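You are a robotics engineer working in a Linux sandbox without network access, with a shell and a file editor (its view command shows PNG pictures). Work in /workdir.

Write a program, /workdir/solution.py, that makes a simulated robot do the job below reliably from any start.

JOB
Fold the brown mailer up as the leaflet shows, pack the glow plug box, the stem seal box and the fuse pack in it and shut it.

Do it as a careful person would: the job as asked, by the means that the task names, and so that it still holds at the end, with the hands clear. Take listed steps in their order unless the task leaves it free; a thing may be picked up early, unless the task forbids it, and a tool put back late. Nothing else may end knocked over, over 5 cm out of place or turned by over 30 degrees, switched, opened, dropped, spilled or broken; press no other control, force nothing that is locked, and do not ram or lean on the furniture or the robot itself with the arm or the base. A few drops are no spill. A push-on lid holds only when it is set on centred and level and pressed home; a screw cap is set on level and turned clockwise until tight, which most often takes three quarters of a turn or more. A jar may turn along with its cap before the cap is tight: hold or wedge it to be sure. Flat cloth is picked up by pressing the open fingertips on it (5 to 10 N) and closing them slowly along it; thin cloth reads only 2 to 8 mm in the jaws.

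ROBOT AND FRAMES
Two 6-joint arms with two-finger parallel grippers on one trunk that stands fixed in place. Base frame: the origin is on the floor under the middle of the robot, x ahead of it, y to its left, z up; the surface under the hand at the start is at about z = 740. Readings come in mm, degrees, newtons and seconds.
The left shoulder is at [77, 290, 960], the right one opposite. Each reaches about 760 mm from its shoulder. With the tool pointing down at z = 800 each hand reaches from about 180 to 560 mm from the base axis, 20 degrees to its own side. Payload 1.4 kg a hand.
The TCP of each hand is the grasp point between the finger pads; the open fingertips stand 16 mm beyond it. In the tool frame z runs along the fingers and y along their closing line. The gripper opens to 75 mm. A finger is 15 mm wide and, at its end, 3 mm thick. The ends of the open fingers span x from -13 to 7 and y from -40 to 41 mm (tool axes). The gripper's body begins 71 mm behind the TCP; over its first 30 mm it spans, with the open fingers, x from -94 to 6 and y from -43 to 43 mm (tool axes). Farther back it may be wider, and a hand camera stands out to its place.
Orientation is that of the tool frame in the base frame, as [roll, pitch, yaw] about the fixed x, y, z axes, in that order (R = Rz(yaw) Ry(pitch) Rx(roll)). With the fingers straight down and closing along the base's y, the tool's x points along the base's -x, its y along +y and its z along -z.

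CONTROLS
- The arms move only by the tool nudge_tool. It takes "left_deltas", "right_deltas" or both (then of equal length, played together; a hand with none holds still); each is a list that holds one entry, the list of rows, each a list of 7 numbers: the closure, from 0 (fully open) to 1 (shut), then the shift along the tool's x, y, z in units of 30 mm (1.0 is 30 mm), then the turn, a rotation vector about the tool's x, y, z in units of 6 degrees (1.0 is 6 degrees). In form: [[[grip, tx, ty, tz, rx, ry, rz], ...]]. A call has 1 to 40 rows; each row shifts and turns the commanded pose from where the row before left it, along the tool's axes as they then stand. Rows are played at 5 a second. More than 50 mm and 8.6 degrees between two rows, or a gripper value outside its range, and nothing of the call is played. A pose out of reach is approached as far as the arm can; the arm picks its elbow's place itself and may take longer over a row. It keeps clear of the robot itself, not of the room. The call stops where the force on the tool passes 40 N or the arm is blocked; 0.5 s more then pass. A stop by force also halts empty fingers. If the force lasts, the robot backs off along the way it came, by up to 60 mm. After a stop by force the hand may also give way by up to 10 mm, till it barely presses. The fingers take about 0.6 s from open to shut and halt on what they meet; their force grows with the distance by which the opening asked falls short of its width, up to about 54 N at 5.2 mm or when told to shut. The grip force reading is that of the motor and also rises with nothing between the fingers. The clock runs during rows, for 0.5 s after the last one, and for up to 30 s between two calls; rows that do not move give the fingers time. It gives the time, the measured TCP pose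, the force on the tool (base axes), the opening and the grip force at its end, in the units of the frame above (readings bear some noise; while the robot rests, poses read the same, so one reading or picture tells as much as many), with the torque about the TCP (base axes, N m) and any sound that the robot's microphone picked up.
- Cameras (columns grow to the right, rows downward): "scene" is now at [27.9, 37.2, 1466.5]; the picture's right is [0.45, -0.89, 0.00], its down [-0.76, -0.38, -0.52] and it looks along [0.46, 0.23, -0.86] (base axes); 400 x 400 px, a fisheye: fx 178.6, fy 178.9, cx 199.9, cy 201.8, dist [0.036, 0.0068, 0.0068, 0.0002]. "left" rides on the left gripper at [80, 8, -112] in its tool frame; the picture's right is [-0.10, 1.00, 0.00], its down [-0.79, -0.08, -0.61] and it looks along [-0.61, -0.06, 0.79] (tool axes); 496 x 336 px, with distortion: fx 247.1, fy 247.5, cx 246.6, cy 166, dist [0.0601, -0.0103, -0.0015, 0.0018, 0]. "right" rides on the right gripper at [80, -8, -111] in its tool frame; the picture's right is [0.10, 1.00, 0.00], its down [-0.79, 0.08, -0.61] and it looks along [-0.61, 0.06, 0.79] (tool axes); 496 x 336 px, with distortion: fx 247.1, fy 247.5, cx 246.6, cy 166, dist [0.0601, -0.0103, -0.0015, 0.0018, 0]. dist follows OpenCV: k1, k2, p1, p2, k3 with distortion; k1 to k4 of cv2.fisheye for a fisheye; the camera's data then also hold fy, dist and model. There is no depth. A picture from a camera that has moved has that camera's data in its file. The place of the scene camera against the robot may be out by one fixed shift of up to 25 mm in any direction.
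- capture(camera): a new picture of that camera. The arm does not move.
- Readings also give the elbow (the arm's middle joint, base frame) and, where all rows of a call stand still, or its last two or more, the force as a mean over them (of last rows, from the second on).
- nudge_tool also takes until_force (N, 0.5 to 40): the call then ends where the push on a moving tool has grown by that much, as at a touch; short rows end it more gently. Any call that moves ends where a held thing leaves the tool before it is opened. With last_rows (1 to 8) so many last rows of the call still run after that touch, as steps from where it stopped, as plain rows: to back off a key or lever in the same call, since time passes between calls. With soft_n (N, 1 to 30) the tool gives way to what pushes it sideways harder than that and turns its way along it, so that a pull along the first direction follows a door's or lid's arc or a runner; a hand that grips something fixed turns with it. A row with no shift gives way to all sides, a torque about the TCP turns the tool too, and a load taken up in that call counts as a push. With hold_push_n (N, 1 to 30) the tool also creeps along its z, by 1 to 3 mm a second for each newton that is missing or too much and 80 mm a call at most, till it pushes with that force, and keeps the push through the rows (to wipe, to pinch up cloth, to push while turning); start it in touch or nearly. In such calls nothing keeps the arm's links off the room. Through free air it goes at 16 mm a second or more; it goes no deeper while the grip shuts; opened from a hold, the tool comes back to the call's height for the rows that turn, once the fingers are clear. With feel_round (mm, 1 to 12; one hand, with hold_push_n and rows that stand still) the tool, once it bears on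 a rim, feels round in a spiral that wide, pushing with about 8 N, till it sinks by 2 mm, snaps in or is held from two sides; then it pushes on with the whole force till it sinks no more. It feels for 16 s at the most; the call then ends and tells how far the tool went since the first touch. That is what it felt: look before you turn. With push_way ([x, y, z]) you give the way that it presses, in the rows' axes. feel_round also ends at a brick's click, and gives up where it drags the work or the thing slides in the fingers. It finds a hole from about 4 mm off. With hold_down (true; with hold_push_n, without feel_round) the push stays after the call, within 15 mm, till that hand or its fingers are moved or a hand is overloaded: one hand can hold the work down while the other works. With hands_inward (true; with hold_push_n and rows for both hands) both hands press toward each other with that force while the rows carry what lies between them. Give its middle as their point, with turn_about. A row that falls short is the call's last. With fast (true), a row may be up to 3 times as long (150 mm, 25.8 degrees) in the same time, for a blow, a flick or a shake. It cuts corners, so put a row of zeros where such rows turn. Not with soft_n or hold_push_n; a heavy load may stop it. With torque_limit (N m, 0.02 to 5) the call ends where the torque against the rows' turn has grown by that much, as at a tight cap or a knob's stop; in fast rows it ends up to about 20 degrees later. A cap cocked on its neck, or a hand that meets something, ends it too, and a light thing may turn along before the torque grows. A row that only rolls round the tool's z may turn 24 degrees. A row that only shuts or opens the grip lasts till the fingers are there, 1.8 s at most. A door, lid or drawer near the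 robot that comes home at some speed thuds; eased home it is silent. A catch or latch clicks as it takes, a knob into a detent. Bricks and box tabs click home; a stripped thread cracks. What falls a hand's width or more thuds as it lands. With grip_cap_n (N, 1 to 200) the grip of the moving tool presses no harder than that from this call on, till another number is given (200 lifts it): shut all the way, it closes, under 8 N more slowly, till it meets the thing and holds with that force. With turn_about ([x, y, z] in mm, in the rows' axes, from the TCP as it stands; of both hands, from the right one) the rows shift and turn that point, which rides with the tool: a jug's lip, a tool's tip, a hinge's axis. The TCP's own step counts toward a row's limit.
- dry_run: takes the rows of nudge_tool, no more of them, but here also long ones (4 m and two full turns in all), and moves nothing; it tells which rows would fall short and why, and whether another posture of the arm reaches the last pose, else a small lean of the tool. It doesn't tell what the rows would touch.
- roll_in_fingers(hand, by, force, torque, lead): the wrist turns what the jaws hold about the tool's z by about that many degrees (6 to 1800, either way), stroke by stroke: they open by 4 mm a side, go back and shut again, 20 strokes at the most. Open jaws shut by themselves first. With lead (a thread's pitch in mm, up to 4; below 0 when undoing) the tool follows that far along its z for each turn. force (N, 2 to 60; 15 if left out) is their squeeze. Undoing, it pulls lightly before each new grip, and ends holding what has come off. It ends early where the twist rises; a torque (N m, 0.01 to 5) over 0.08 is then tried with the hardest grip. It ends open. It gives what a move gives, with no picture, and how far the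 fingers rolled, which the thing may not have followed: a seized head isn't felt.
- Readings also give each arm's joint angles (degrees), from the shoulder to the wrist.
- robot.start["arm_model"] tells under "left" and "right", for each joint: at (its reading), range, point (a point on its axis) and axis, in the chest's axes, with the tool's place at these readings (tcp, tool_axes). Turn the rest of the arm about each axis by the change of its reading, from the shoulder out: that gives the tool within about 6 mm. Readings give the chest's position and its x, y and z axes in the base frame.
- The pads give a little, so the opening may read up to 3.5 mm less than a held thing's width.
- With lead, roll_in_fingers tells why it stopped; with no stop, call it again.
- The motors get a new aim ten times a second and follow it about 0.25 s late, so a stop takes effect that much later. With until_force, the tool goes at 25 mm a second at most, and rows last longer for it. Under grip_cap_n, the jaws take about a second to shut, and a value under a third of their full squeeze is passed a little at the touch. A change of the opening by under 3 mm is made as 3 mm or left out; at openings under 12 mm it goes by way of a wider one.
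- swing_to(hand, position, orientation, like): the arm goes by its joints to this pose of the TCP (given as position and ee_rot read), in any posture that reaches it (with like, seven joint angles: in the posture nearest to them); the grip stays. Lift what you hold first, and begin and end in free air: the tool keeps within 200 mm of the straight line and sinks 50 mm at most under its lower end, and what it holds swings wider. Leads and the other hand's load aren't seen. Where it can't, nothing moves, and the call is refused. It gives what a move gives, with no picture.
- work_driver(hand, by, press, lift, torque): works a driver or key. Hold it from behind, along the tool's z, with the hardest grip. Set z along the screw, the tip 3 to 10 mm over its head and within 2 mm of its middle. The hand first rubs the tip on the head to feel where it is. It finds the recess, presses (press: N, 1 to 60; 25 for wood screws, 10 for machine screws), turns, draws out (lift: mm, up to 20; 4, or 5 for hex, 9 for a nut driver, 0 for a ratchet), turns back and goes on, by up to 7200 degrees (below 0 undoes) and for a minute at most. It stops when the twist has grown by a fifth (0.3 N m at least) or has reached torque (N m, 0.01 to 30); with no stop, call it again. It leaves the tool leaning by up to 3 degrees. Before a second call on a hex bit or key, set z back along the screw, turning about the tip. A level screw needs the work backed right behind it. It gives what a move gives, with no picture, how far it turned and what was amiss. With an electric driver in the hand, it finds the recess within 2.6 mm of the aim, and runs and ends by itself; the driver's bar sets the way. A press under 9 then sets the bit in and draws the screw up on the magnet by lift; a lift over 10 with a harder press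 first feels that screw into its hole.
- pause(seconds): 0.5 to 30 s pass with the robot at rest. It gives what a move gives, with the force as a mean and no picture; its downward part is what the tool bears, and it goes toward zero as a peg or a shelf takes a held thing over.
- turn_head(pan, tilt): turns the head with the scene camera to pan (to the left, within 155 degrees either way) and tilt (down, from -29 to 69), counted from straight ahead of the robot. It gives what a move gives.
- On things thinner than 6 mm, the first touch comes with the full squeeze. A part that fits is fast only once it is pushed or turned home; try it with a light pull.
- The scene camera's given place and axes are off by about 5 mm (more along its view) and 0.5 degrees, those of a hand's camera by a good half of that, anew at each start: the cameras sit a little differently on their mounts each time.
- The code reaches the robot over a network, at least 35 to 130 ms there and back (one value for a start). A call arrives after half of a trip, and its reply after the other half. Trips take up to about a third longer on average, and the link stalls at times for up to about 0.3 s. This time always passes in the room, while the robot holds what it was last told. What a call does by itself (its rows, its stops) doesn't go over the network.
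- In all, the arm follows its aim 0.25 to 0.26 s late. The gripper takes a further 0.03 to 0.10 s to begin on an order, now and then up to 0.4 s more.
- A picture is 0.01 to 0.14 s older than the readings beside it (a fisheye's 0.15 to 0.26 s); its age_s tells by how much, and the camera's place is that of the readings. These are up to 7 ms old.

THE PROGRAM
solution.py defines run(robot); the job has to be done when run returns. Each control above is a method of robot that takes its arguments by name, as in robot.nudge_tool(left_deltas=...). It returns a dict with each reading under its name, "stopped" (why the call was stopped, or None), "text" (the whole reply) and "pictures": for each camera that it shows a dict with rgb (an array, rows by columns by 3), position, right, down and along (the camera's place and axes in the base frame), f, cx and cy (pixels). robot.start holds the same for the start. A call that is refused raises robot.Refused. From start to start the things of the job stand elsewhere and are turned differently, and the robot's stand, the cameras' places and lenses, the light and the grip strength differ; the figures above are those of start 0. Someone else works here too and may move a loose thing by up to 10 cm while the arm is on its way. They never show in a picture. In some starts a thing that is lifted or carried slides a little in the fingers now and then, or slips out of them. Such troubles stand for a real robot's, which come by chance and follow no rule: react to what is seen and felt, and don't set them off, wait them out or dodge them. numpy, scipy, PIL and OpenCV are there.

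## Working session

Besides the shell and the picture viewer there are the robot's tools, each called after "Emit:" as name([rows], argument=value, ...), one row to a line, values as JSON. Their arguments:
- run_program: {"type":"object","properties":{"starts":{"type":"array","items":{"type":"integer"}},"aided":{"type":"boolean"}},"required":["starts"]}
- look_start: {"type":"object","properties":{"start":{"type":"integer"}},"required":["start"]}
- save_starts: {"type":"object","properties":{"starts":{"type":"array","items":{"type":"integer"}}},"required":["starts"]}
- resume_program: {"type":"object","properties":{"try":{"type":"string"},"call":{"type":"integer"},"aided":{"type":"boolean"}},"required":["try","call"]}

Start 0 reads:
t: 0.0
left_position: [310.7, 123.3, 953.0]
left_ee_rot: [-179.4, 0.2, 179.4]
left_contact_force: [0.0, 0.3, 0.2]
left_moment: [0.01, -0.03, -0.02]
left_opening: 75.0
left_gripper_force: 0.0
left_joint angles: [30.8, 15.5, 0.0, 93.1, 71.0, 89.6, 30.2]
left_elbow: [138.0, 254.0, 1214.0]
right_position: [350.5, -182.7, 952.9]
right_ee_rot: [179.6, 0.2, -179.5]
right_contact_force: [-1.0, -0.2, -0.5]
right_moment: [0.0, 0.04, 0.03]
right_opening: 75.0
right_gripper_force: 0.1
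right_joint angles: [19.2, 18.0, 0.0, 89.8, 71.9, 89.7, 18.7]
right_elbow: [155.9, -267.1, 1211.1]
chest position: [0.1, -0.0, 959.9]
chest axes: [[1.0, -0.0002, 0.0], [0.0002, 1.0, 0.0], [0.0, 0.0, 1.0]]
head pan, tilt: [26.7, 58.8]
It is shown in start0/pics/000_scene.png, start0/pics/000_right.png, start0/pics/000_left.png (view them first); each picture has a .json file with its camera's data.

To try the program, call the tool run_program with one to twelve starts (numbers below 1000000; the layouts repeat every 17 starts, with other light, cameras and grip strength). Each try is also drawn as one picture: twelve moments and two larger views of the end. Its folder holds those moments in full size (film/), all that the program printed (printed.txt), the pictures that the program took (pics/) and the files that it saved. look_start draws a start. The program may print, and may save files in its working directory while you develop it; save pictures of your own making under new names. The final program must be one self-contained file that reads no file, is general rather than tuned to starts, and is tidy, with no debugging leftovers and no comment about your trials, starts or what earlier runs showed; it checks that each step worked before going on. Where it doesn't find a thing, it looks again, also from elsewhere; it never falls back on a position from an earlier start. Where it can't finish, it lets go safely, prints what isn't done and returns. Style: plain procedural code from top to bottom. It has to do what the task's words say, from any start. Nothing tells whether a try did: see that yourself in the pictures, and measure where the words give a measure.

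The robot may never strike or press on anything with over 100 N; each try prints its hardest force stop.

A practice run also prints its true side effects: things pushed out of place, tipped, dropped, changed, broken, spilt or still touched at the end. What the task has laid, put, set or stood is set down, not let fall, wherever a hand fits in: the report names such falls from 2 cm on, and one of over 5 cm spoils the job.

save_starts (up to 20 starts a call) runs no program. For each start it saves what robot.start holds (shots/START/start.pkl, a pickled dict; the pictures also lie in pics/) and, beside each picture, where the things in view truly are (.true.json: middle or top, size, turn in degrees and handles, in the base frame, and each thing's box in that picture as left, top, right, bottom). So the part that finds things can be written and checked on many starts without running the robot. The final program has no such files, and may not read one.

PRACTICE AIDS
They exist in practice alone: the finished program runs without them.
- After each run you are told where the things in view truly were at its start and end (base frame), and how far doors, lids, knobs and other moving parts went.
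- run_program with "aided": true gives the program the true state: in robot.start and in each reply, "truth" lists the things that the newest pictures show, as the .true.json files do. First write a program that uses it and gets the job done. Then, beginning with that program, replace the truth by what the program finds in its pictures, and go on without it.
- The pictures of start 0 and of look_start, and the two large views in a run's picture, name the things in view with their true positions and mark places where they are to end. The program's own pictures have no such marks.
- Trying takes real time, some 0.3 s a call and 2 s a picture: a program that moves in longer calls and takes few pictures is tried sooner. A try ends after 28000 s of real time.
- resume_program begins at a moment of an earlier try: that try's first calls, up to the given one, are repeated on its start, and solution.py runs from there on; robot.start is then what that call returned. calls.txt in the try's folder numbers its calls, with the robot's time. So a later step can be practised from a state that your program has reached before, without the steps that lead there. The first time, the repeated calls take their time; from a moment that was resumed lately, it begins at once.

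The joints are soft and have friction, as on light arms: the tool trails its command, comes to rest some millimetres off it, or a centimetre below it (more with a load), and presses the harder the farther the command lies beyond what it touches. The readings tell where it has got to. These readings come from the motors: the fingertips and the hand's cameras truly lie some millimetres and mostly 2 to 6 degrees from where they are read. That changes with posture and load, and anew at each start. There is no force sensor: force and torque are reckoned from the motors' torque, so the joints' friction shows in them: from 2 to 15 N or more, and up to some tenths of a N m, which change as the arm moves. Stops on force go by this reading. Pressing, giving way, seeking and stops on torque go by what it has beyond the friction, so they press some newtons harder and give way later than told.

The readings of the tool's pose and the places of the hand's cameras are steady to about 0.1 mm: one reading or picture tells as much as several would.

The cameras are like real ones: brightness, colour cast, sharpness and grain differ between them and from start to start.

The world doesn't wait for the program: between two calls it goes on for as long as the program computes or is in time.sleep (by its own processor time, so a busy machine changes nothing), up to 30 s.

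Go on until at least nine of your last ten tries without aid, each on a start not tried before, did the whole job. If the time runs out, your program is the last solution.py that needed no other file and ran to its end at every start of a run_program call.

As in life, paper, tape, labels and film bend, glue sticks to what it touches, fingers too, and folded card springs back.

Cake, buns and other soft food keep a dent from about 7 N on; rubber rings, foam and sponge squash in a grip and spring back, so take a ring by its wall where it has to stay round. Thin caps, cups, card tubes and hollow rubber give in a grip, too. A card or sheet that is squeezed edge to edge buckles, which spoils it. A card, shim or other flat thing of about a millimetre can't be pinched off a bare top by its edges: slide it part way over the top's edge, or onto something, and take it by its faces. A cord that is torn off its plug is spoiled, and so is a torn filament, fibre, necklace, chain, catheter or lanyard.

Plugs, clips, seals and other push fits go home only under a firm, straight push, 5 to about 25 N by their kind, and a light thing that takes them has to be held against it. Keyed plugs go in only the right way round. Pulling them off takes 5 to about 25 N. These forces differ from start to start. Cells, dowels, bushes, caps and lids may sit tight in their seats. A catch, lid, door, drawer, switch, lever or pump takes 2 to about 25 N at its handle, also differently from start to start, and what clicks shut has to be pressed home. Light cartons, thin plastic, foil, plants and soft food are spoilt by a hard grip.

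```bash
cd /workdir; ls -laR . | head -60; cat start0/pics/*.json; nproc; free -g; python3 -c "import numpy, scipy, cv2, PIL; print(numpy.__version__, scipy.__version__, cv2.__version__)"
```

```text
.:
total 16
drwxr-xr-x  4 agent agent 4096 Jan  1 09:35 .
drwxr-xr-x 22 root  root  4096 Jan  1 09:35 ..
drwxr-xr-x  2 agent agent 4096 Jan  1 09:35 pics
drwxr-xr-x  3 agent agent 4096 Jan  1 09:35 start0

./pics:
total 8
drwxr-xr-x 2 agent agent 4096 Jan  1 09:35 .
drwxr-xr-x 4 agent agent 4096 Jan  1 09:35 ..

./start0:
total 12
drwxr-xr-x 3 agent agent 4096 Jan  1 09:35 .
drwxr-xr-x 4 agent agent 4096 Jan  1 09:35 ..
drwxr-xr-x 2 agent agent 4096 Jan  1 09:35 pics

./start0/pics:
total 796
drwxr-xr-x 2 agent agent   4096 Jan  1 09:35 .
drwxr-xr-x 3 agent agent   4096 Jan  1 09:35 ..
-rw-r--r-- 1 agent agent    275 Jan  1  1970 000_left.json
-rw-r--r-- 1 agent agent 235789 Jan  1  1970 000_left.png
-rw-r--r-- 1 agent agent    276 Jan  1  1970 000_right.json
-rw-r--r-- 1 agent agent 273737 Jan  1  1970 000_right.png
-rw-r--r-- 1 agent agent    268 Jan  1  1970 000_scene.json
-rw-r--r-- 1 agent agent 280025 Jan  1  1970 000_scene.png
{"position": [230.4, 133.1, 1065.6], "right": [0.1088, 0.994, -0.0094], "down": [0.7842, -0.0801, 0.6153], "along": [0.6109, -0.0744, -0.7881], "f": 247.1, "cx": 246.6, "cy": 166.0, "fy": 247.5, "dist": [0.0601, -0.0103, -0.0015, 0.0018, 0], "model": "radial", "age_s": 0.11}{"position": [271.8, -192.3, 1065.0], "right": [-0.1062, 0.9943, 0.0072], "down": [0.7839, 0.0792, 0.6159], "along": [0.6119, 0.0711, -0.7878], "f": 247.1, "cx": 246.6, "cy": 166.0, "fy": 247.5, "dist": [0.0601, -0.0103, -0.0015, 0.0018, 0], "model": "radial", "age_s": 0.114}{"position": [27.9, 37.2, 1466.5], "right": [0.4488, -0.8936, 0.0], "down": [-0.7645, -0.3839, -0.5179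], "along": [0.4628, 0.2324, -0.8555], "f": 178.6, "cx": 199.9, "cy": 201.8, "fy": 178.9, "dist": [0.036, 0.0068, 0.0068, 0.0002], "model": "fisheye", "age_s": 0.247}2
               total        used        free      shared  buff/cache   available
Mem:               3           0           3           0           0           3
Swap:              0           0           0
2.3.5 1.16.1 4.12.0
```

View /workdir/start0/pics/000_scene.png

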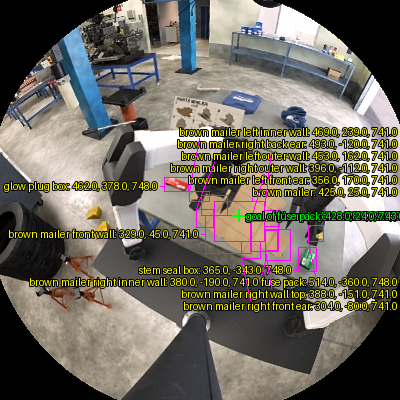

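View /workdir/start0/pics/000_right.png

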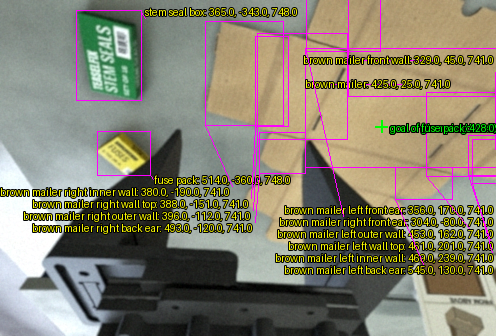

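View /workdir/start0/pics/000_left.png

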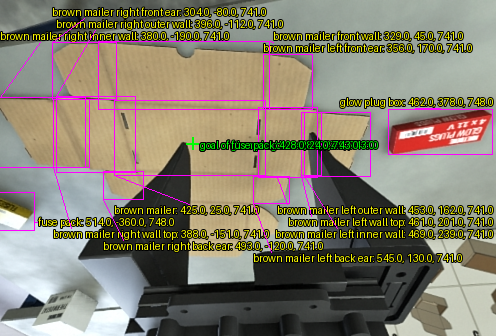

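Emit:
save_starts(starts=[0,1,2,3,4,5,6,7,8,9,10,11,12,13,14,15,16])

```text
shots/0: start.pkl, pics/000_scene.true.json, pics/000_right.true.json, pics/000_left.true.json
shots/1: start.pkl, pics/000_scene.true.json, pics/000_right.true.json, pics/000_left.true.json
shots/2: start.pkl, pics/000_scene.true.json, pics/000_right.true.json, pics/000_left.true.json
shots/3: start.pkl, pics/000_scene.true.json, pics/000_right.true.json, pics/000_left.true.json
shots/4: start.pkl, pics/000_scene.true.json, pics/000_right.true.json, pics/000_left.true.json
shots/5: start.pkl, pics/000_scene.true.json, pics/000_right.true.json, pics/000_left.true.json
shots/6: start.pkl, pics/000_scene.true.json, pics/000_right.true.json, pics/000_left.true.json
shots/7: start.pkl, pics/000_scene.true.json, pics/000_right.true.json, pics/000_left.true.json
shots/8: start.pkl, pics/000_scene.true.json, pics/000_right.true.json, pics/000_left.true.json
shots/9: start.pkl, pics/000_scene.true.json, pics/000_right.true.json, pics/000_left.true.json
shots/10: start.pkl, pics/000_scene.true.json, pics/000_right.true.json, pics/000_left.true.json
shots/11: start.pkl, pics/000_scene.true.json, pics/000_right.true.json, pics/000_left.true.json
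shots/12: start.pkl, pics/000_scene.true.json, pics/000_right.true.json, pics/000_left.true.json
shots/13: start.pkl, pics/000_scene.true.json, pics/000_right.true.json, pics/000_left.true.json
shots/14: start.pkl, pics/000_scene.true.json, pics/000_right.true.json, pics/000_left.true.json
shots/15: start.pkl, pics/000_scene.true.json, pics/000_right.true.json, pics/000_left.true.json
shots/16: start.pkl, pics/000_scene.true.json, pics/000_right.true.json, pics/000_left.true.json
```

Emit:
look_start(start=1)

```text
t: 0.0
left_position: [309.3, 246.1, 1012.0]
left_ee_rot: [-179.4, 0.4, 179.4]
left_contact_force: [0.0, 0.7, 0.8]
left_moment: [-0.01, -0.01, -0.03]
left_opening: 74.9
left_gripper_force: 0.0
left_joint angles: [10.2, 5.6, 0.0, 91.3, 82.6, 89.5, 9.6]
left_elbow: [104.9, 292.1, 1223.0]
right_position: [272.6, -25.5, 952.3]
right_ee_rot: [179.6, 0.2, -179.5]
right_contact_force: [-0.2, 0.3, 0.1]
right_moment: [-0.02, 0.01, -0.01]
right_opening: 74.9
right_gripper_force: 0.1
right_joint angles: [46.9, 22.8, 0.0, 83.4, 73.3, 89.8, 46.5]
right_elbow: [142.9, -211.1, 1203.2]
chest position: [-0.1, -0.1, 959.9]
chest axes: [[1.0, -0.0002, 0.0], [0.0002, 1.0, 0.0], [0.0, 0.0, 1.0]]
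head pan, tilt: [27.6, 45.3]
pictures: runs/002_start1/pics/000_scene.png, runs/002_start1/pics/000_right.png, runs/002_start1/pics/000_left.png
```

```bash
cd /workdir; ls -R shots/0; python3 -c "
import json,pickle
for c in ['scene','left']:
    d=json.load(open(f'shots/0/pics/000_{c}.true.json'))
    print(type(d))
    if isinstance(d,dict):
        for k,v in d.items(): print(k,v)
    else:
        for v in d: print(v)
s=pickle.load(open('shots/0/start.pkl','rb'))
for k,v in s.items():
    if k!='pictures': print(k,v)
print({k:{a:(b.shape if a=='rgb' else b) for a,b in v.items()} for k,v in s['pictures'].items()})
"
```

```text
shots/0:
pics
start.pkl

shots/0/pics:
000_left.json
000_left.png
000_left.true.json
000_right.json
000_right.png
000_right.true.json
000_scene.json
000_scene.png
000_scene.true.json
<class 'dict'>
time_s 0.0
things [{'name': 'brown mailer', 'centre': [425.0, 25.0, 741.0], 'size': [206.0, 123.0, 3.0], 'yaw': -102.0, 'tilt': 0, 'foot_top_z': [740.0, 743.0], 'box': [214, 201, 264, 241]}, {'name': 'glow plug box', 'centre': [462.0, 378.0, 748.0], 'size': [115.0, 42.0, 17.0], 'yaw': -87.0, 'tilt': 0, 'foot_top_z': [740.0, 757.0], 'box': [164, 177, 188, 191]}, {'name': 'brown mailer inside', 'top': [428.0, 24.0, 743.0], 'size': [162.0, 96.0], 'yaw': -102.0}, {'name': 'stem seal box', 'centre': [365.0, -343.0, 748.0], 'size': [85.0, 54.0, 17.0], 'yaw': 170.0, 'tilt': 0, 'foot_top_z': [740.0, 757.0], 'box': [298, 247, 316, 271]}, {'name': 'fuse pack', 'centre': [514.0, -360.0, 748.0], 'size': [76.0, 46.0, 17.0], 'yaw': 35.0, 'tilt': 0, 'foot_top_z': [740.0, 757.0], 'box': [308, 225, 323, 241]}, {'name': 'brown mailer right inner wall', 'centre': [380.0, -190.0, 741.0], 'handles': [[374.0, -217.0, 741.0]], 'moves': 'turns', 'axis': [-0.98, 0.2, 0.0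], 'pivot': [387.0, -154.0, 741.0], 'now': 0.0, 'shut_open': [90.0, 0.0], 'box': [265, 229, 290, 260]}, {'name': 'brown mailer right wall top', 'centre': [388.0, -151.0, 741.0], 'moves': 'turns', 'axis': [-0.98, 0.2, 0.0], 'pivot': [388.0, -148.0, 741.0], 'now': 0.0, 'shut_open': [90.0, 0.0], 'box': [265, 230, 277, 250]}, {'name': 'brown mailer left front ear', 'centre': [356.0, 170.0, 741.0], 'handles': [[364.0, 190.0, 741.0]], 'moves': 'turns', 'axis': [0.98, -0.2, 0.0], 'pivot': [348.0, 143.0, 741.0], 'now': -0.0, 'shut_open': [90.0, 0.0], 'box': [196, 209, 213, 227]}, {'name': 'brown mailer front wall', 'centre': [329.0, 45.0, 741.0], 'moves': 'turns', 'axis': [0.2, 0.98, 0.0], 'pivot': [364.0, 37.0, 741.0], 'now': 0.0, 'shut_open': [90.0, 0.0], 'box': [205, 215, 251, 253]}, {'name': 'brown mailer right outer wall', 'centre': [396.0, -112.0, 741.0], 'moves': 'turns', 'axis': [-0.98, 0.2, 0.0], 'pivot': [403.0, -76.0, 741.0], 'now': 0.0, 'shut_open': [90.0, 0.0], 'box': [250, 221, 278, 251]}, {'name': 'brown mailer right front ear', 'centre': [304.0, -80.0, 741.0], 'handles': [[303.0, -102.0, 741.0]], 'moves': 'turns', 'axis': [-0.98, 0.2, 0.0], 'pivot': [307.0, -53.0, 741.0], 'now': -0.0, 'shut_open': [90.0, 0.0], 'box': [241, 241, 260, 258]}, {'name': 'brown mailer left outer wall', 'centre': [453.0, 162.0, 741.0], 'moves': 'turns', 'axis': [0.98, -0.2, 0.0], 'pivot': [446.0, 126.0, 741.0], 'now': 0.0, 'shut_open': [90.0, 0.0], 'box': [201, 195, 227, 215]}, {'name': 'brown mailer right back ear', 'centre': [493.0, -120.0, 741.0], 'handles': [[485.0, -140.0, 741.0]], 'moves': 'turns', 'axis': [-0.98, 0.2, 0.0], 'pivot': [501.0, -93.0, 741.0], 'now': 0.0, 'shut_open': [90.0, 0.0], 'box': [264, 210, 279, 226]}, {'name': 'brown mailer left wall top', 'centre': [461.0, 201.0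, 741.0], 'moves': 'turns', 'axis': [0.98, -0.2, 0.0], 'pivot': [461.0, 197.0, 741.0], 'now': 0.0, 'shut_open': [90.0, 0.0]}, {'name': 'brown mailer left inner wall', 'centre': [469.0, 239.0, 741.0], 'handles': [[475.0, 267.0, 741.0]], 'moves': 'turns', 'axis': [0.98, -0.2, 0.0], 'pivot': [462.0, 204.0, 741.0], 'now': 0.0, 'shut_open': [90.0, 0.0], 'box': [189, 191, 209, 201]}, {'name': 'brown mailer left back ear', 'centre': [545.0, 130.0, 741.0], 'handles': [[546.0, 152.0, 741.0]], 'moves': 'turns', 'axis': [0.98, -0.2, 0.0], 'pivot': [542.0, 102.0, 741.0], 'now': 0.0, 'shut_open': [90.0, 0.0]}]
<class 'dict'>
time_s 0.0
things [{'name': 'brown mailer', 'centre': [425.0, 25.0, 741.0], 'size': [206.0, 123.0, 3.0], 'yaw': -102.0, 'tilt': 0, 'foot_top_z': [740.0, 743.0], 'box': [114, 100, 265, 175]}, {'name': 'glow plug box', 'centre': [462.0, 378.0, 748.0], 'size': [115.0, 42.0, 17.0], 'yaw': -87.0, 'tilt': 0, 'foot_top_z': [740.0, 757.0], 'box': [388, 109, 492, 154]}, {'name': 'brown mailer inside', 'top': [428.0, 24.0, 743.0], 'size': [162.0, 96.0], 'yaw': -102.0}, {'name': 'stem seal box', 'centre': [365.0, -343.0, 748.0], 'size': [85.0, 54.0, 17.0], 'yaw': 170.0, 'tilt': 0, 'foot_top_z': [740.0, 757.0]}, {'name': 'fuse pack', 'centre': [514.0, -360.0, 748.0], 'size': [76.0, 46.0, 17.0], 'yaw': 35.0, 'tilt': 0, 'foot_top_z': [740.0, 757.0], 'box': [-16, 192, 34, 230]}, {'name': 'brown mailer right inner wall', 'centre': [380.0, -190.0, 741.0], 'handles': [[374.0, -217.0, 741.0]], 'moves': 'turns', 'axis': [-0.98, 0.2, 0.0], 'pivot': [387.0, -154.0, 741.0], 'now': 0.0, 'shut_open': [90.0, 0.0], 'box': [-5, 97, 85, 167]}, {'name': 'brown mailer right wall top', 'centre': [388.0, -151.0, 741.0], 'moves': 'turns', 'axis': [-0.98, 0.2, 0.0], 'pivot': [388.0, -148.0, 741.0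], 'now': 0.0, 'shut_open': [90.0, 0.0], 'box': [53, 99, 89, 167]}, {'name': 'brown mailer left front ear', 'centre': [356.0, 170.0, 741.0], 'handles': [[364.0, 190.0, 741.0]], 'moves': 'turns', 'axis': [0.98, -0.2, 0.0], 'pivot': [348.0, 143.0, 741.0], 'now': -0.0, 'shut_open': [90.0, 0.0], 'box': [263, 54, 312, 109]}, {'name': 'brown mailer front wall', 'centre': [329.0, 45.0, 741.0], 'moves': 'turns', 'axis': [0.2, 0.98, 0.0], 'pivot': [364.0, 37.0, 741.0], 'now': 0.0, 'shut_open': [90.0, 0.0], 'box': [98, 41, 269, 109]}, {'name': 'brown mailer right outer wall', 'centre': [396.0, -112.0, 741.0], 'moves': 'turns', 'axis': [-0.98, 0.2, 0.0], 'pivot': [403.0, -76.0, 741.0], 'now': 0.0, 'shut_open': [90.0, 0.0], 'box': [56, 96, 135, 172]}, {'name': 'brown mailer right front ear', 'centre': [304.0, -80.0, 741.0], 'handles': [[303.0, -102.0, 741.0]], 'moves': 'turns', 'axis': [-0.98, 0.2, 0.0], 'pivot': [307.0, -53.0, 741.0], 'now': -0.0, 'shut_open': [90.0, 0.0], 'box': [52, 42, 116, 99]}, {'name': 'brown mailer left outer wall', 'centre': [453.0, 162.0, 741.0], 'moves': 'turns', 'axis': [0.98, -0.2, 0.0], 'pivot': [446.0, 126.0, 741.0], 'now': 0.0, 'shut_open': [90.0, 0.0], 'box': [258, 107, 317, 177]}, {'name': 'brown mailer right back ear', 'centre': [493.0, -120.0, 741.0], 'handles': [[485.0, -140.0, 741.0]], 'moves': 'turns', 'axis': [-0.98, 0.2, 0.0], 'pivot': [501.0, -93.0, 741.0], 'now': 0.0, 'shut_open': [90.0, 0.0], 'box': [103, 171, 143, 199]}, {'name': 'brown mailer left wall top', 'centre': [461.0, 201.0, 741.0], 'moves': 'turns', 'axis': [0.98, -0.2, 0.0], 'pivot': [461.0, 197.0, 741.0], 'now': 0.0, 'shut_open': [90.0, 0.0], 'box': [301, 112, 321, 175]}, {'name': 'brown mailer left inner wall', 'centre': [469.0, 239.0, 741.0], 'handles': [[475.0, 267.0, 741.0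]], 'moves': 'turns', 'axis': [0.98, -0.2, 0.0], 'pivot': [462.0, 204.0, 741.0], 'now': 0.0, 'shut_open': [90.0, 0.0], 'box': [304, 112, 370, 176]}, {'name': 'brown mailer left back ear', 'centre': [545.0, 130.0, 741.0], 'handles': [[546.0, 152.0, 741.0]], 'moves': 'turns', 'axis': [0.98, -0.2, 0.0], 'pivot': [542.0, 102.0, 741.0], 'now': 0.0, 'shut_open': [90.0, 0.0], 'box': [253, 176, 289, 203]}]
stopped None
text t: 0.0
left_position: [310.7, 123.3, 953.0]
left_ee_rot: [-179.4, 0.2, 179.4]
left_contact_force: [0.0, 0.3, 0.2]
left_moment: [0.01, -0.03, -0.02]
left_opening: 75.0
left_gripper_force: 0.0
left_joint angles: [30.8, 15.5, 0.0, 93.1, 71.0, 89.6, 30.2]
left_elbow: [138.0, 254.0, 1214.0]
right_position: [350.5, -182.7, 952.9]
right_ee_rot: [179.6, 0.2, -179.5]
right_contact_force: [-1.0, -0.2, -0.5]
right_moment: [0.0, 0.04, 0.03]
right_opening: 75.0
right_gripper_force: 0.1
right_joint angles: [19.2, 18.0, 0.0, 89.8, 71.9, 89.7, 18.7]
right_elbow: [155.9, -267.1, 1211.1]
chest position: [0.1, -0.0, 959.9]
chest axes: [[1.0, -0.0002, 0.0], [0.0002, 1.0, 0.0], [0.0, 0.0, 1.0]]
head pan, tilt: [26.7, 58.8]
t 0.0
left_position [310.7, 123.3, 953.0]
left_ee_rot [-179.4, 0.2, 179.4]
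left_contact_force [0.0, 0.3, 0.2]
left_moment [0.01, -0.03, -0.02]
left_opening 75.0
left_gripper_force 0.0
left_joint angles [30.8, 15.5, 0.0, 93.1, 71.0, 89.6, 30.2]
left_elbow [138.0, 254.0, 1214.0]
right_position [350.5, -182.7, 952.9]
right_ee_rot [179.6, 0.2, -179.5]
right_contact_force [-1.0, -0.2, -0.5]
right_moment [0.0, 0.04, 0.03]
right_opening 75.0
right_gripper_force 0.1
right_joint angles [19.2, 18.0, 0.0, 89.8, 71.9, 89.7, 18.7]
right_elbow [155.9, -267.1, 1211.1]
chest position [0.1, -0.0, 959.9]
chest axes [[1.0, -0.0002, 0.0], [0.0002, 1.0, 0.0], [0.0, 0.0, 1.0]]
head pan, tilt [26.7, 58.8]
arm_model {'left': {'at': [30.8, 15.47, 0.0, 93.09, 70.98, 89.59, 30.19], 'range': [[-148.0, 173.0], [-88.0, 118.0], [0.0, 0.0], [2.0, 175.0], [-88.0, 88.0], [2.0, 178.0], [-118.0, 118.0]], 'point': [[60.0, 300.0, -40.9], [77.2, 289.7, 0.0], [77.2, 289.7, 0.0], [137.6, 253.7, 254.4], [353.5, 125.0, 233.4], [388.0, 104.4, 159.7], [354.2, 124.3, 124.1]], 'axis': [[0.0, 0.0, -1.0], [0.5121, 0.8589, 0.0], [0.0, 0.0, 0.0], [0.5121, 0.8589, 0.0], [0.5121, 0.8589, 0.0], [0.8589, -0.5121, 0.0081], [-0.0033, 0.0104, 0.9999]], 'slides': [False, False, False, False, False, False, False], 'tcp': [310.6, 123.4, -7.1], 'tool_axes': [[-0.9999, 0.0107, -0.0034], [0.0107, 0.9999, -0.0103], [0.0033, -0.0104, -0.9999]]}, 'right': {'at': [19.25, 18.0, 0.0, 89.77, 71.88, 89.68, 18.69], 'range': [[-148.0, 173.0], [-88.0, 118.0], [0.0, 0.0], [2.0, 175.0], [-88.0, 88.0], [2.0, 178.0], [-118.0, 118.0]], 'point': [[60.0, -300.0, -40.9], [78.9, -293.4, 0.0], [78.9, -293.4, 0.0], [155.9, -266.5, 251.1], [393.4, -183.5, 233.4], [431.2, -170.4, 159.7], [394.0, -183.2, 124.1]], 'axis': [[0.0, 0.0, 1.0], [-0.3297, 0.9441, 0.0], [0.0, 0.0, 0.0], [-0.3297, 0.9441, 0.0], [-0.3297, 0.9441, 0.0], [-0.9441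, -0.3297, -0.006], [0.0039, 0.0072, -1.0]], 'slides': [False, False, False, False, False, False, False], 'tcp': [350.5, -182.6, -7.0], 'tool_axes': [[-0.9999, -0.0097, -0.0039], [-0.0097, 0.9999, 0.0071], [0.0039, 0.0072, -1.0]]}}
{'scene': {'position': array([  27.9,   37.2, 1466.5]), 'right': array([ 0.4488, -0.8936,  0.    ]), 'down': array([-0.7645, -0.3839, -0.5179]), 'along': array([ 0.4628,  0.2324, -0.8555]), 'f': 178.6, 'cx': 199.9, 'cy': 201.8, 'fy': 178.9, 'dist': array([0.036 , 0.0068, 0.0068, 0.0002]), 'model': 'fisheye', 'age_s': 0.247, 'rgb': (400, 400, 3)}, 'right': {'position': array([ 271.8, -192.3, 1065. ]), 'right': array([-0.1062,  0.9943,  0.0072]), 'down': array([0.7839, 0.0792, 0.6159]), 'along': array([ 0.6119,  0.0711, -0.7878]), 'f': 247.1, 'cx': 246.6, 'cy': 166.0, 'fy': 247.5, 'dist': array([ 0.0601, -0.0103, -0.0015,  0.0018,  0.    ]), 'model': 'radial', 'age_s': 0.114, 'rgb': (336, 496, 3)}, 'left': {'position': array([ 230.4,  133.1, 1065.6]), 'right': array([ 0.1088,  0.994 , -0.0094]), 'down': array([ 0.7842, -0.0801,  0.6153]), 'along': array([ 0.6109, -0.0744, -0.7881]), 'f': 247.1, 'cx': 246.6, 'cy': 166.0, 'fy': 247.5, 'dist': array([ 0.0601, -0.0103, -0.0015,  0.0018,  0.    ]), 'model': 'radial', 'age_s': 0.11, 'rgb': (336, 496, 3)}}
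```

```bash
cd /workdir; mkdir -p tmp; python3 -c "
from PIL import Image
import pickle
s=pickle.load(open('shots/0/start.pkl','rb'))
Image.fromarray(s['pictures']['scene']['rgb']).resize((1200,1200),Image.LANCZOS).save('tmp/a.png')
Image.fromarray(s['pictures']['left']['rgb']).resize((1488,1008),Image.LANCZOS).save('tmp/b.png')
"
```

```text
(no output)
```

View /workdir/tmp/a.png

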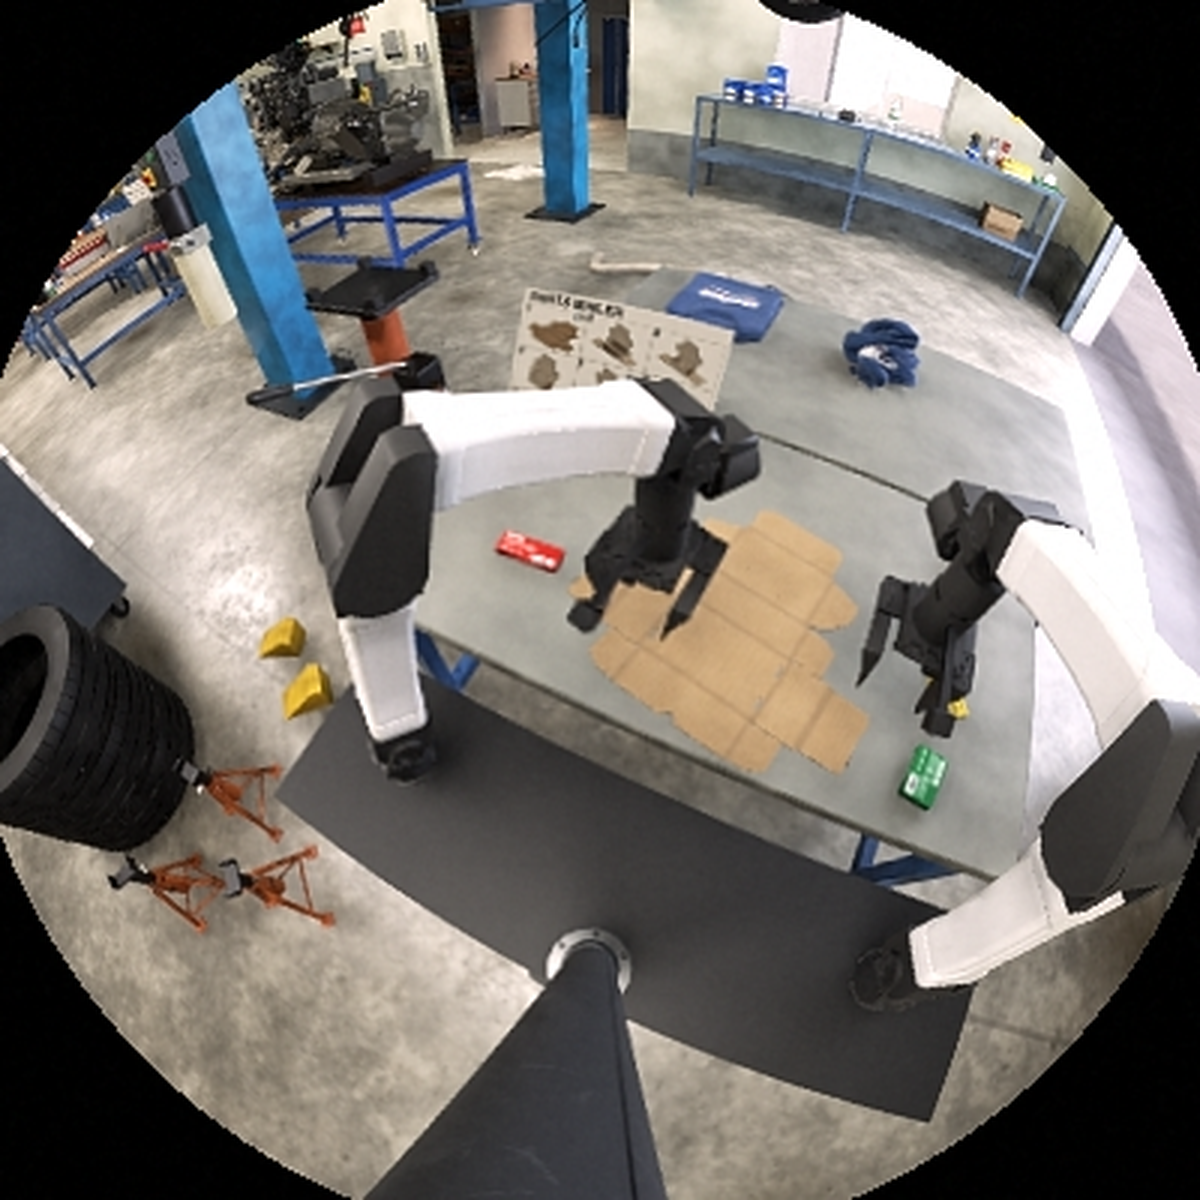

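View /workdir/tmp/b.png

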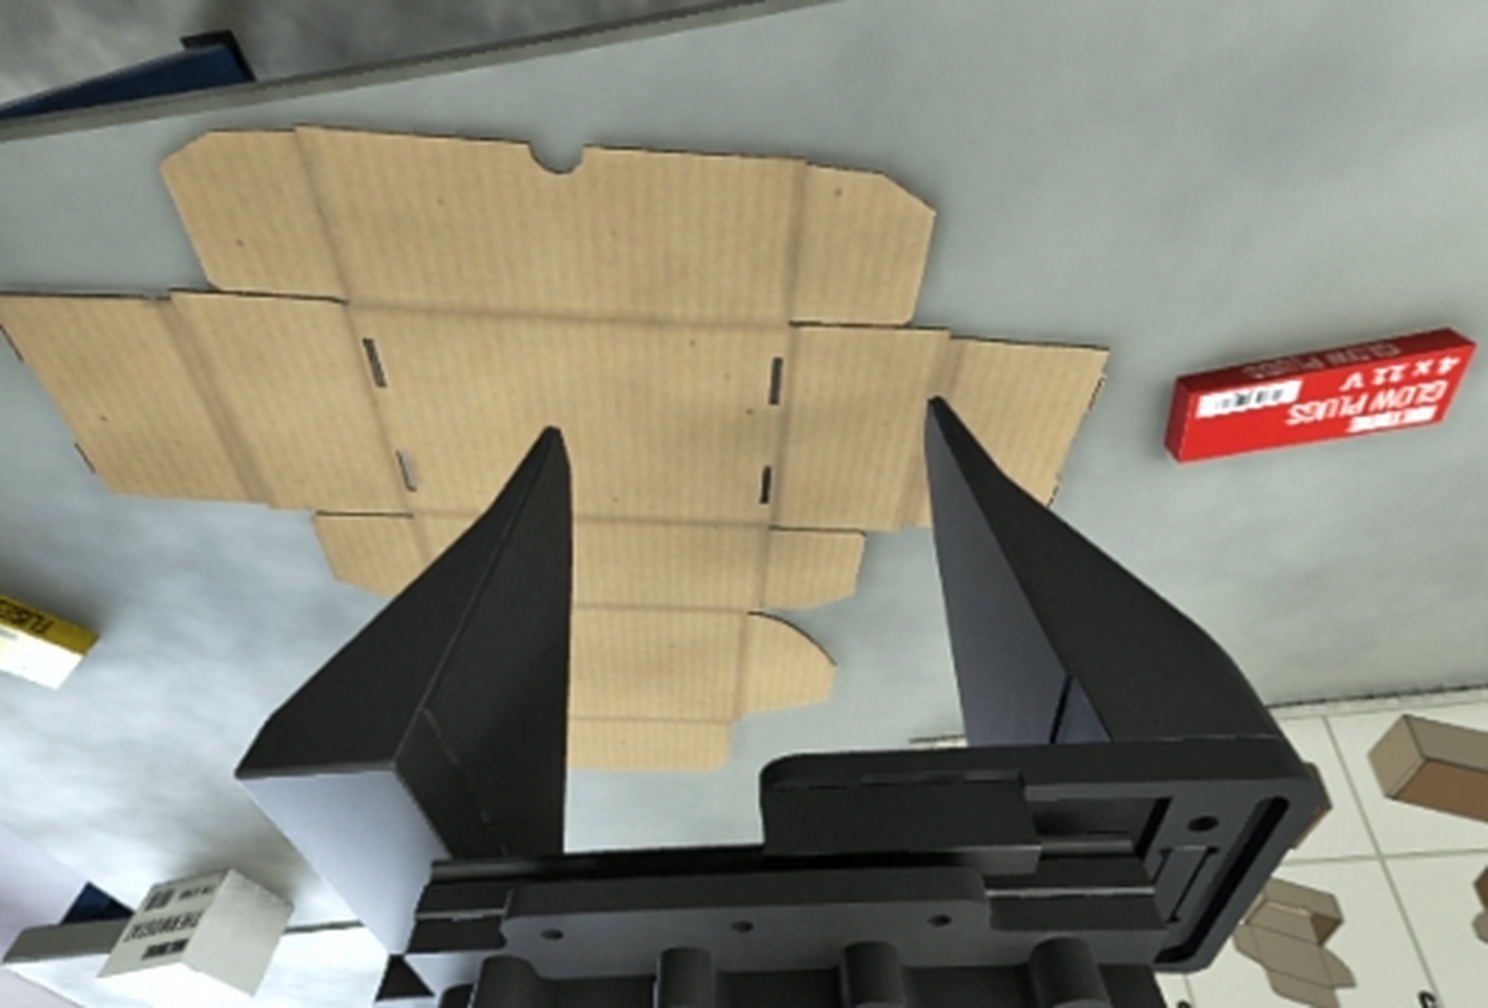

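```bash
cd /workdir; python3 -c "
import json,pickle
for i in range(17):
    T={}
    for c in ['scene','left','right']:
        for t in json.load(open(f'shots/{i}/pics/000_{c}.true.json'))['things']:
            T[t['name']]=t
    print('---',i)
    for k,t in T.items():
        if 'pivot' not in t: print('  ',k,t.get('centre',t.get('top')),t['size'],t['yaw'])
    if i<2: print([k for k in T if 'pivot' in T[k]])
"
python3 -c "
from PIL import Image
import pickle
import numpy as np
ims=[pickle.load(open(f'shots/{i}/start.pkl','rb'))['pictures']['scene']['rgb'] for i in range(17)]
ims+= [ims[0]*0]*3
Image.fromarray(np.vstack([np.hstack(ims[r*5:r*5+5]) for r in range(4)])).save('tmp/a.png')
"
```

```text
--- 0
   brown mailer [425.0, 25.0, 741.0] [206.0, 123.0, 3.0] -102.0
   glow plug box [462.0, 378.0, 748.0] [115.0, 42.0, 17.0] -87.0
   brown mailer inside [428.0, 24.0, 743.0] [162.0, 96.0] -102.0
   stem seal box [365.0, -343.0, 748.0] [85.0, 54.0, 17.0] 170.0
   fuse pack [514.0, -360.0, 748.0] [76.0, 46.0, 17.0] 35.0
['brown mailer right inner wall', 'brown mailer right wall top', 'brown mailer left front ear', 'brown mailer front wall', 'brown mailer right outer wall', 'brown mailer right front ear', 'brown mailer left outer wall', 'brown mailer right back ear', 'brown mailer left wall top', 'brown mailer left inner wall', 'brown mailer left back ear']
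--- 1
   brown mailer [351.0, 146.0, 741.0] [206.0, 123.0, 3.0] -94.0
   glow plug box [550.0, 467.0, 748.0] [115.0, 42.0, 17.0] 105.0
   brown mailer inside [355.0, 146.0, 743.0] [162.0, 96.0] -94.0
   stem seal box [529.0, -115.0, 748.0] [85.0, 54.0, 17.0] 175.0
   fuse pack [372.0, -223.0, 748.0] [76.0, 46.0, 17.0] -124.0
['brown mailer right wall top', 'brown mailer right inner wall', 'brown mailer right front ear', 'brown mailer right outer wall', 'brown mailer right back ear', 'brown mailer left front ear', 'brown mailer left outer wall', 'brown mailer front wall', 'brown mailer left wall top', 'brown mailer left inner wall', 'brown mailer left back ear']
--- 2
   brown mailer [395.0, 63.0, 741.0] [206.0, 123.0, 3.0] -83.0
   glow plug box [376.0, 465.0, 748.0] [115.0, 42.0, 17.0] 153.0
   brown mailer inside [399.0, 63.0, 743.0] [162.0, 96.0] -83.0
   stem seal box [296.0, -296.0, 748.0] [85.0, 54.0, 17.0] -100.0
   fuse pack [577.0, -160.0, 748.0] [76.0, 46.0, 17.0] 160.0
--- 3
   brown mailer [396.0, 10.0, 741.0] [206.0, 123.0, 3.0] 49.0
   glow plug box [449.0, 433.0, 748.0] [115.0, 42.0, 17.0] -152.0
   brown mailer inside [393.0, 13.0, 743.0] [162.0, 96.0] 49.0
   stem seal box [400.0, -398.0, 748.0] [85.0, 54.0, 17.0] -130.0
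   fuse pack [609.0, -204.0, 748.0] [76.0, 46.0, 17.0] -109.0
--- 4
   brown mailer [512.0, -132.0, 741.0] [206.0, 123.0, 3.0] 34.0
   glow plug box [556.0, 367.0, 748.0] [115.0, 42.0, 17.0] -16.0
   brown mailer inside [510.0, -128.0, 743.0] [162.0, 96.0] 34.0
   stem seal box [446.0, -417.0, 748.0] [85.0, 54.0, 17.0] 22.0
   fuse pack [646.0, -327.0, 748.0] [76.0, 46.0, 17.0] -59.0
--- 5
   brown mailer [423.0, -171.0, 741.0] [206.0, 123.0, 3.0] -32.0
   glow plug box [373.0, 376.0, 748.0] [115.0, 42.0, 17.0] 1.0
   brown mailer inside [425.0, -168.0, 743.0] [162.0, 96.0] -32.0
   stem seal box [334.0, -398.0, 748.0] [85.0, 54.0, 17.0] 159.0
   fuse pack [448.0, -514.0, 748.0] [76.0, 46.0, 17.0] 59.0
--- 6
   brown mailer [364.0, -122.0, 741.0] [206.0, 123.0, 3.0] -83.0
   glow plug box [528.0, 219.0, 748.0] [115.0, 42.0, 17.0] 97.0
   brown mailer inside [368.0, -121.0, 743.0] [162.0, 96.0] -83.0
   stem seal box [613.0, -378.0, 748.0] [85.0, 54.0, 17.0] 62.0
   fuse pack [425.0, -463.0, 748.0] [76.0, 46.0, 17.0] 177.0
--- 7
   brown mailer [347.0, 171.0, 741.0] [206.0, 123.0, 3.0] -99.0
   glow plug box [288.0, 499.0, 748.0] [115.0, 42.0, 17.0] -134.0
   brown mailer inside [351.0, 171.0, 743.0] [162.0, 96.0] -99.0
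   stem seal box [424.0, -156.0, 748.0] [85.0, 54.0, 17.0] 95.0
   fuse pack [237.0, -204.0, 748.0] [76.0, 46.0, 17.0] -105.0
--- 8
   brown mailer [378.0, 36.0, 741.0] [206.0, 123.0, 3.0] -103.0
   glow plug box [445.0, 345.0, 748.0] [115.0, 42.0, 17.0] -122.0
   brown mailer inside [382.0, 36.0, 743.0] [162.0, 96.0] -103.0
   stem seal box [462.0, -306.0, 748.0] [85.0, 54.0, 17.0] 48.0
   fuse pack [590.0, -376.0, 748.0] [76.0, 46.0, 17.0] -101.0
--- 9
   brown mailer [471.0, -20.0, 741.0] [206.0, 123.0, 3.0] 29.0
   glow plug box [562.0, 383.0, 748.0] [115.0, 42.0, 17.0] 3.0
   brown mailer inside [469.0, -17.0, 743.0] [162.0, 96.0] 29.0
   stem seal box [360.0, -342.0, 748.0] [85.0, 54.0, 17.0] -126.0
   fuse pack [682.0, -259.0, 748.0] [76.0, 46.0, 17.0] 10.0
--- 10
   brown mailer [370.0, -74.0, 741.0] [206.0, 123.0, 3.0] 48.0
   brown mailer inside [367.0, -71.0, 743.0] [162.0, 96.0] 48.0
   stem seal box [257.0, -389.0, 748.0] [85.0, 54.0, 17.0] 24.0
   fuse pack [392.0, -339.0, 748.0] [76.0, 46.0, 17.0] -46.0
--- 11
   brown mailer [442.0, -40.0, 741.0] [206.0, 123.0, 3.0] -110.0
   glow plug box [430.0, 303.0, 748.0] [115.0, 42.0, 17.0] 161.0
   brown mailer inside [445.0, -42.0, 743.0] [162.0, 96.0] -110.0
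   stem seal box [295.0, -435.0, 748.0] [85.0, 54.0, 17.0] 1.0
   fuse pack [420.0, -378.0, 748.0] [76.0, 46.0, 17.0] 25.0
--- 12
   brown mailer [419.0, 242.0, 741.0] [206.0, 123.0, 3.0] -123.0
   glow plug box [305.0, 460.0, 748.0] [115.0, 42.0, 17.0] -52.0
   brown mailer inside [422.0, 240.0, 743.0] [162.0, 96.0] -123.0
   stem seal box [427.0, -347.0, 748.0] [85.0, 54.0, 17.0] 145.0
   fuse pack [437.0, -41.0, 748.0] [76.0, 46.0, 17.0] 5.0
--- 13
   brown mailer [358.0, -139.0, 741.0] [206.0, 123.0, 3.0] -117.0
   glow plug box [262.0, 333.0, 748.0] [115.0, 42.0, 17.0] 137.0
   brown mailer inside [361.0, -141.0, 743.0] [162.0, 96.0] -117.0
   stem seal box [291.0, -458.0, 748.0] [85.0, 54.0, 17.0] -82.0
   fuse pack [513.0, -485.0, 748.0] [76.0, 46.0, 17.0] -118.0
--- 14
   brown mailer [352.0, 90.0, 741.0] [206.0, 123.0, 3.0] -130.0
   glow plug box [408.0, 364.0, 748.0] [115.0, 42.0, 17.0] -72.0
   brown mailer inside [355.0, 88.0, 743.0] [162.0, 96.0] -130.0
   stem seal box [298.0, -200.0, 748.0] [85.0, 54.0, 17.0] 104.0
   fuse pack [433.0, -377.0, 748.0] [76.0, 46.0, 17.0] 91.0
--- 15
   brown mailer [337.0, 103.0, 741.0] [206.0, 123.0, 3.0] -85.0
   glow plug box [438.0, 470.0, 748.0] [115.0, 42.0, 17.0] -118.0
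   brown mailer inside [341.0, 103.0, 743.0] [162.0, 96.0] -85.0
   stem seal box [356.0, -239.0, 748.0] [85.0, 54.0, 17.0] -144.0
   fuse pack [495.0, -126.0, 748.0] [76.0, 46.0, 17.0] -36.0
--- 16
   brown mailer [353.0, 68.0, 741.0] [206.0, 123.0, 3.0] -115.0
   glow plug box [404.0, 443.0, 748.0] [115.0, 42.0, 17.0] -127.0
   brown mailer inside [356.0, 66.0, 743.0] [162.0, 96.0] -115.0
   stem seal box [391.0, -429.0, 748.0] [85.0, 54.0, 17.0] -172.0
   fuse pack [419.0, -292.0, 748.0] [76.0, 46.0, 17.0] 106.0
```

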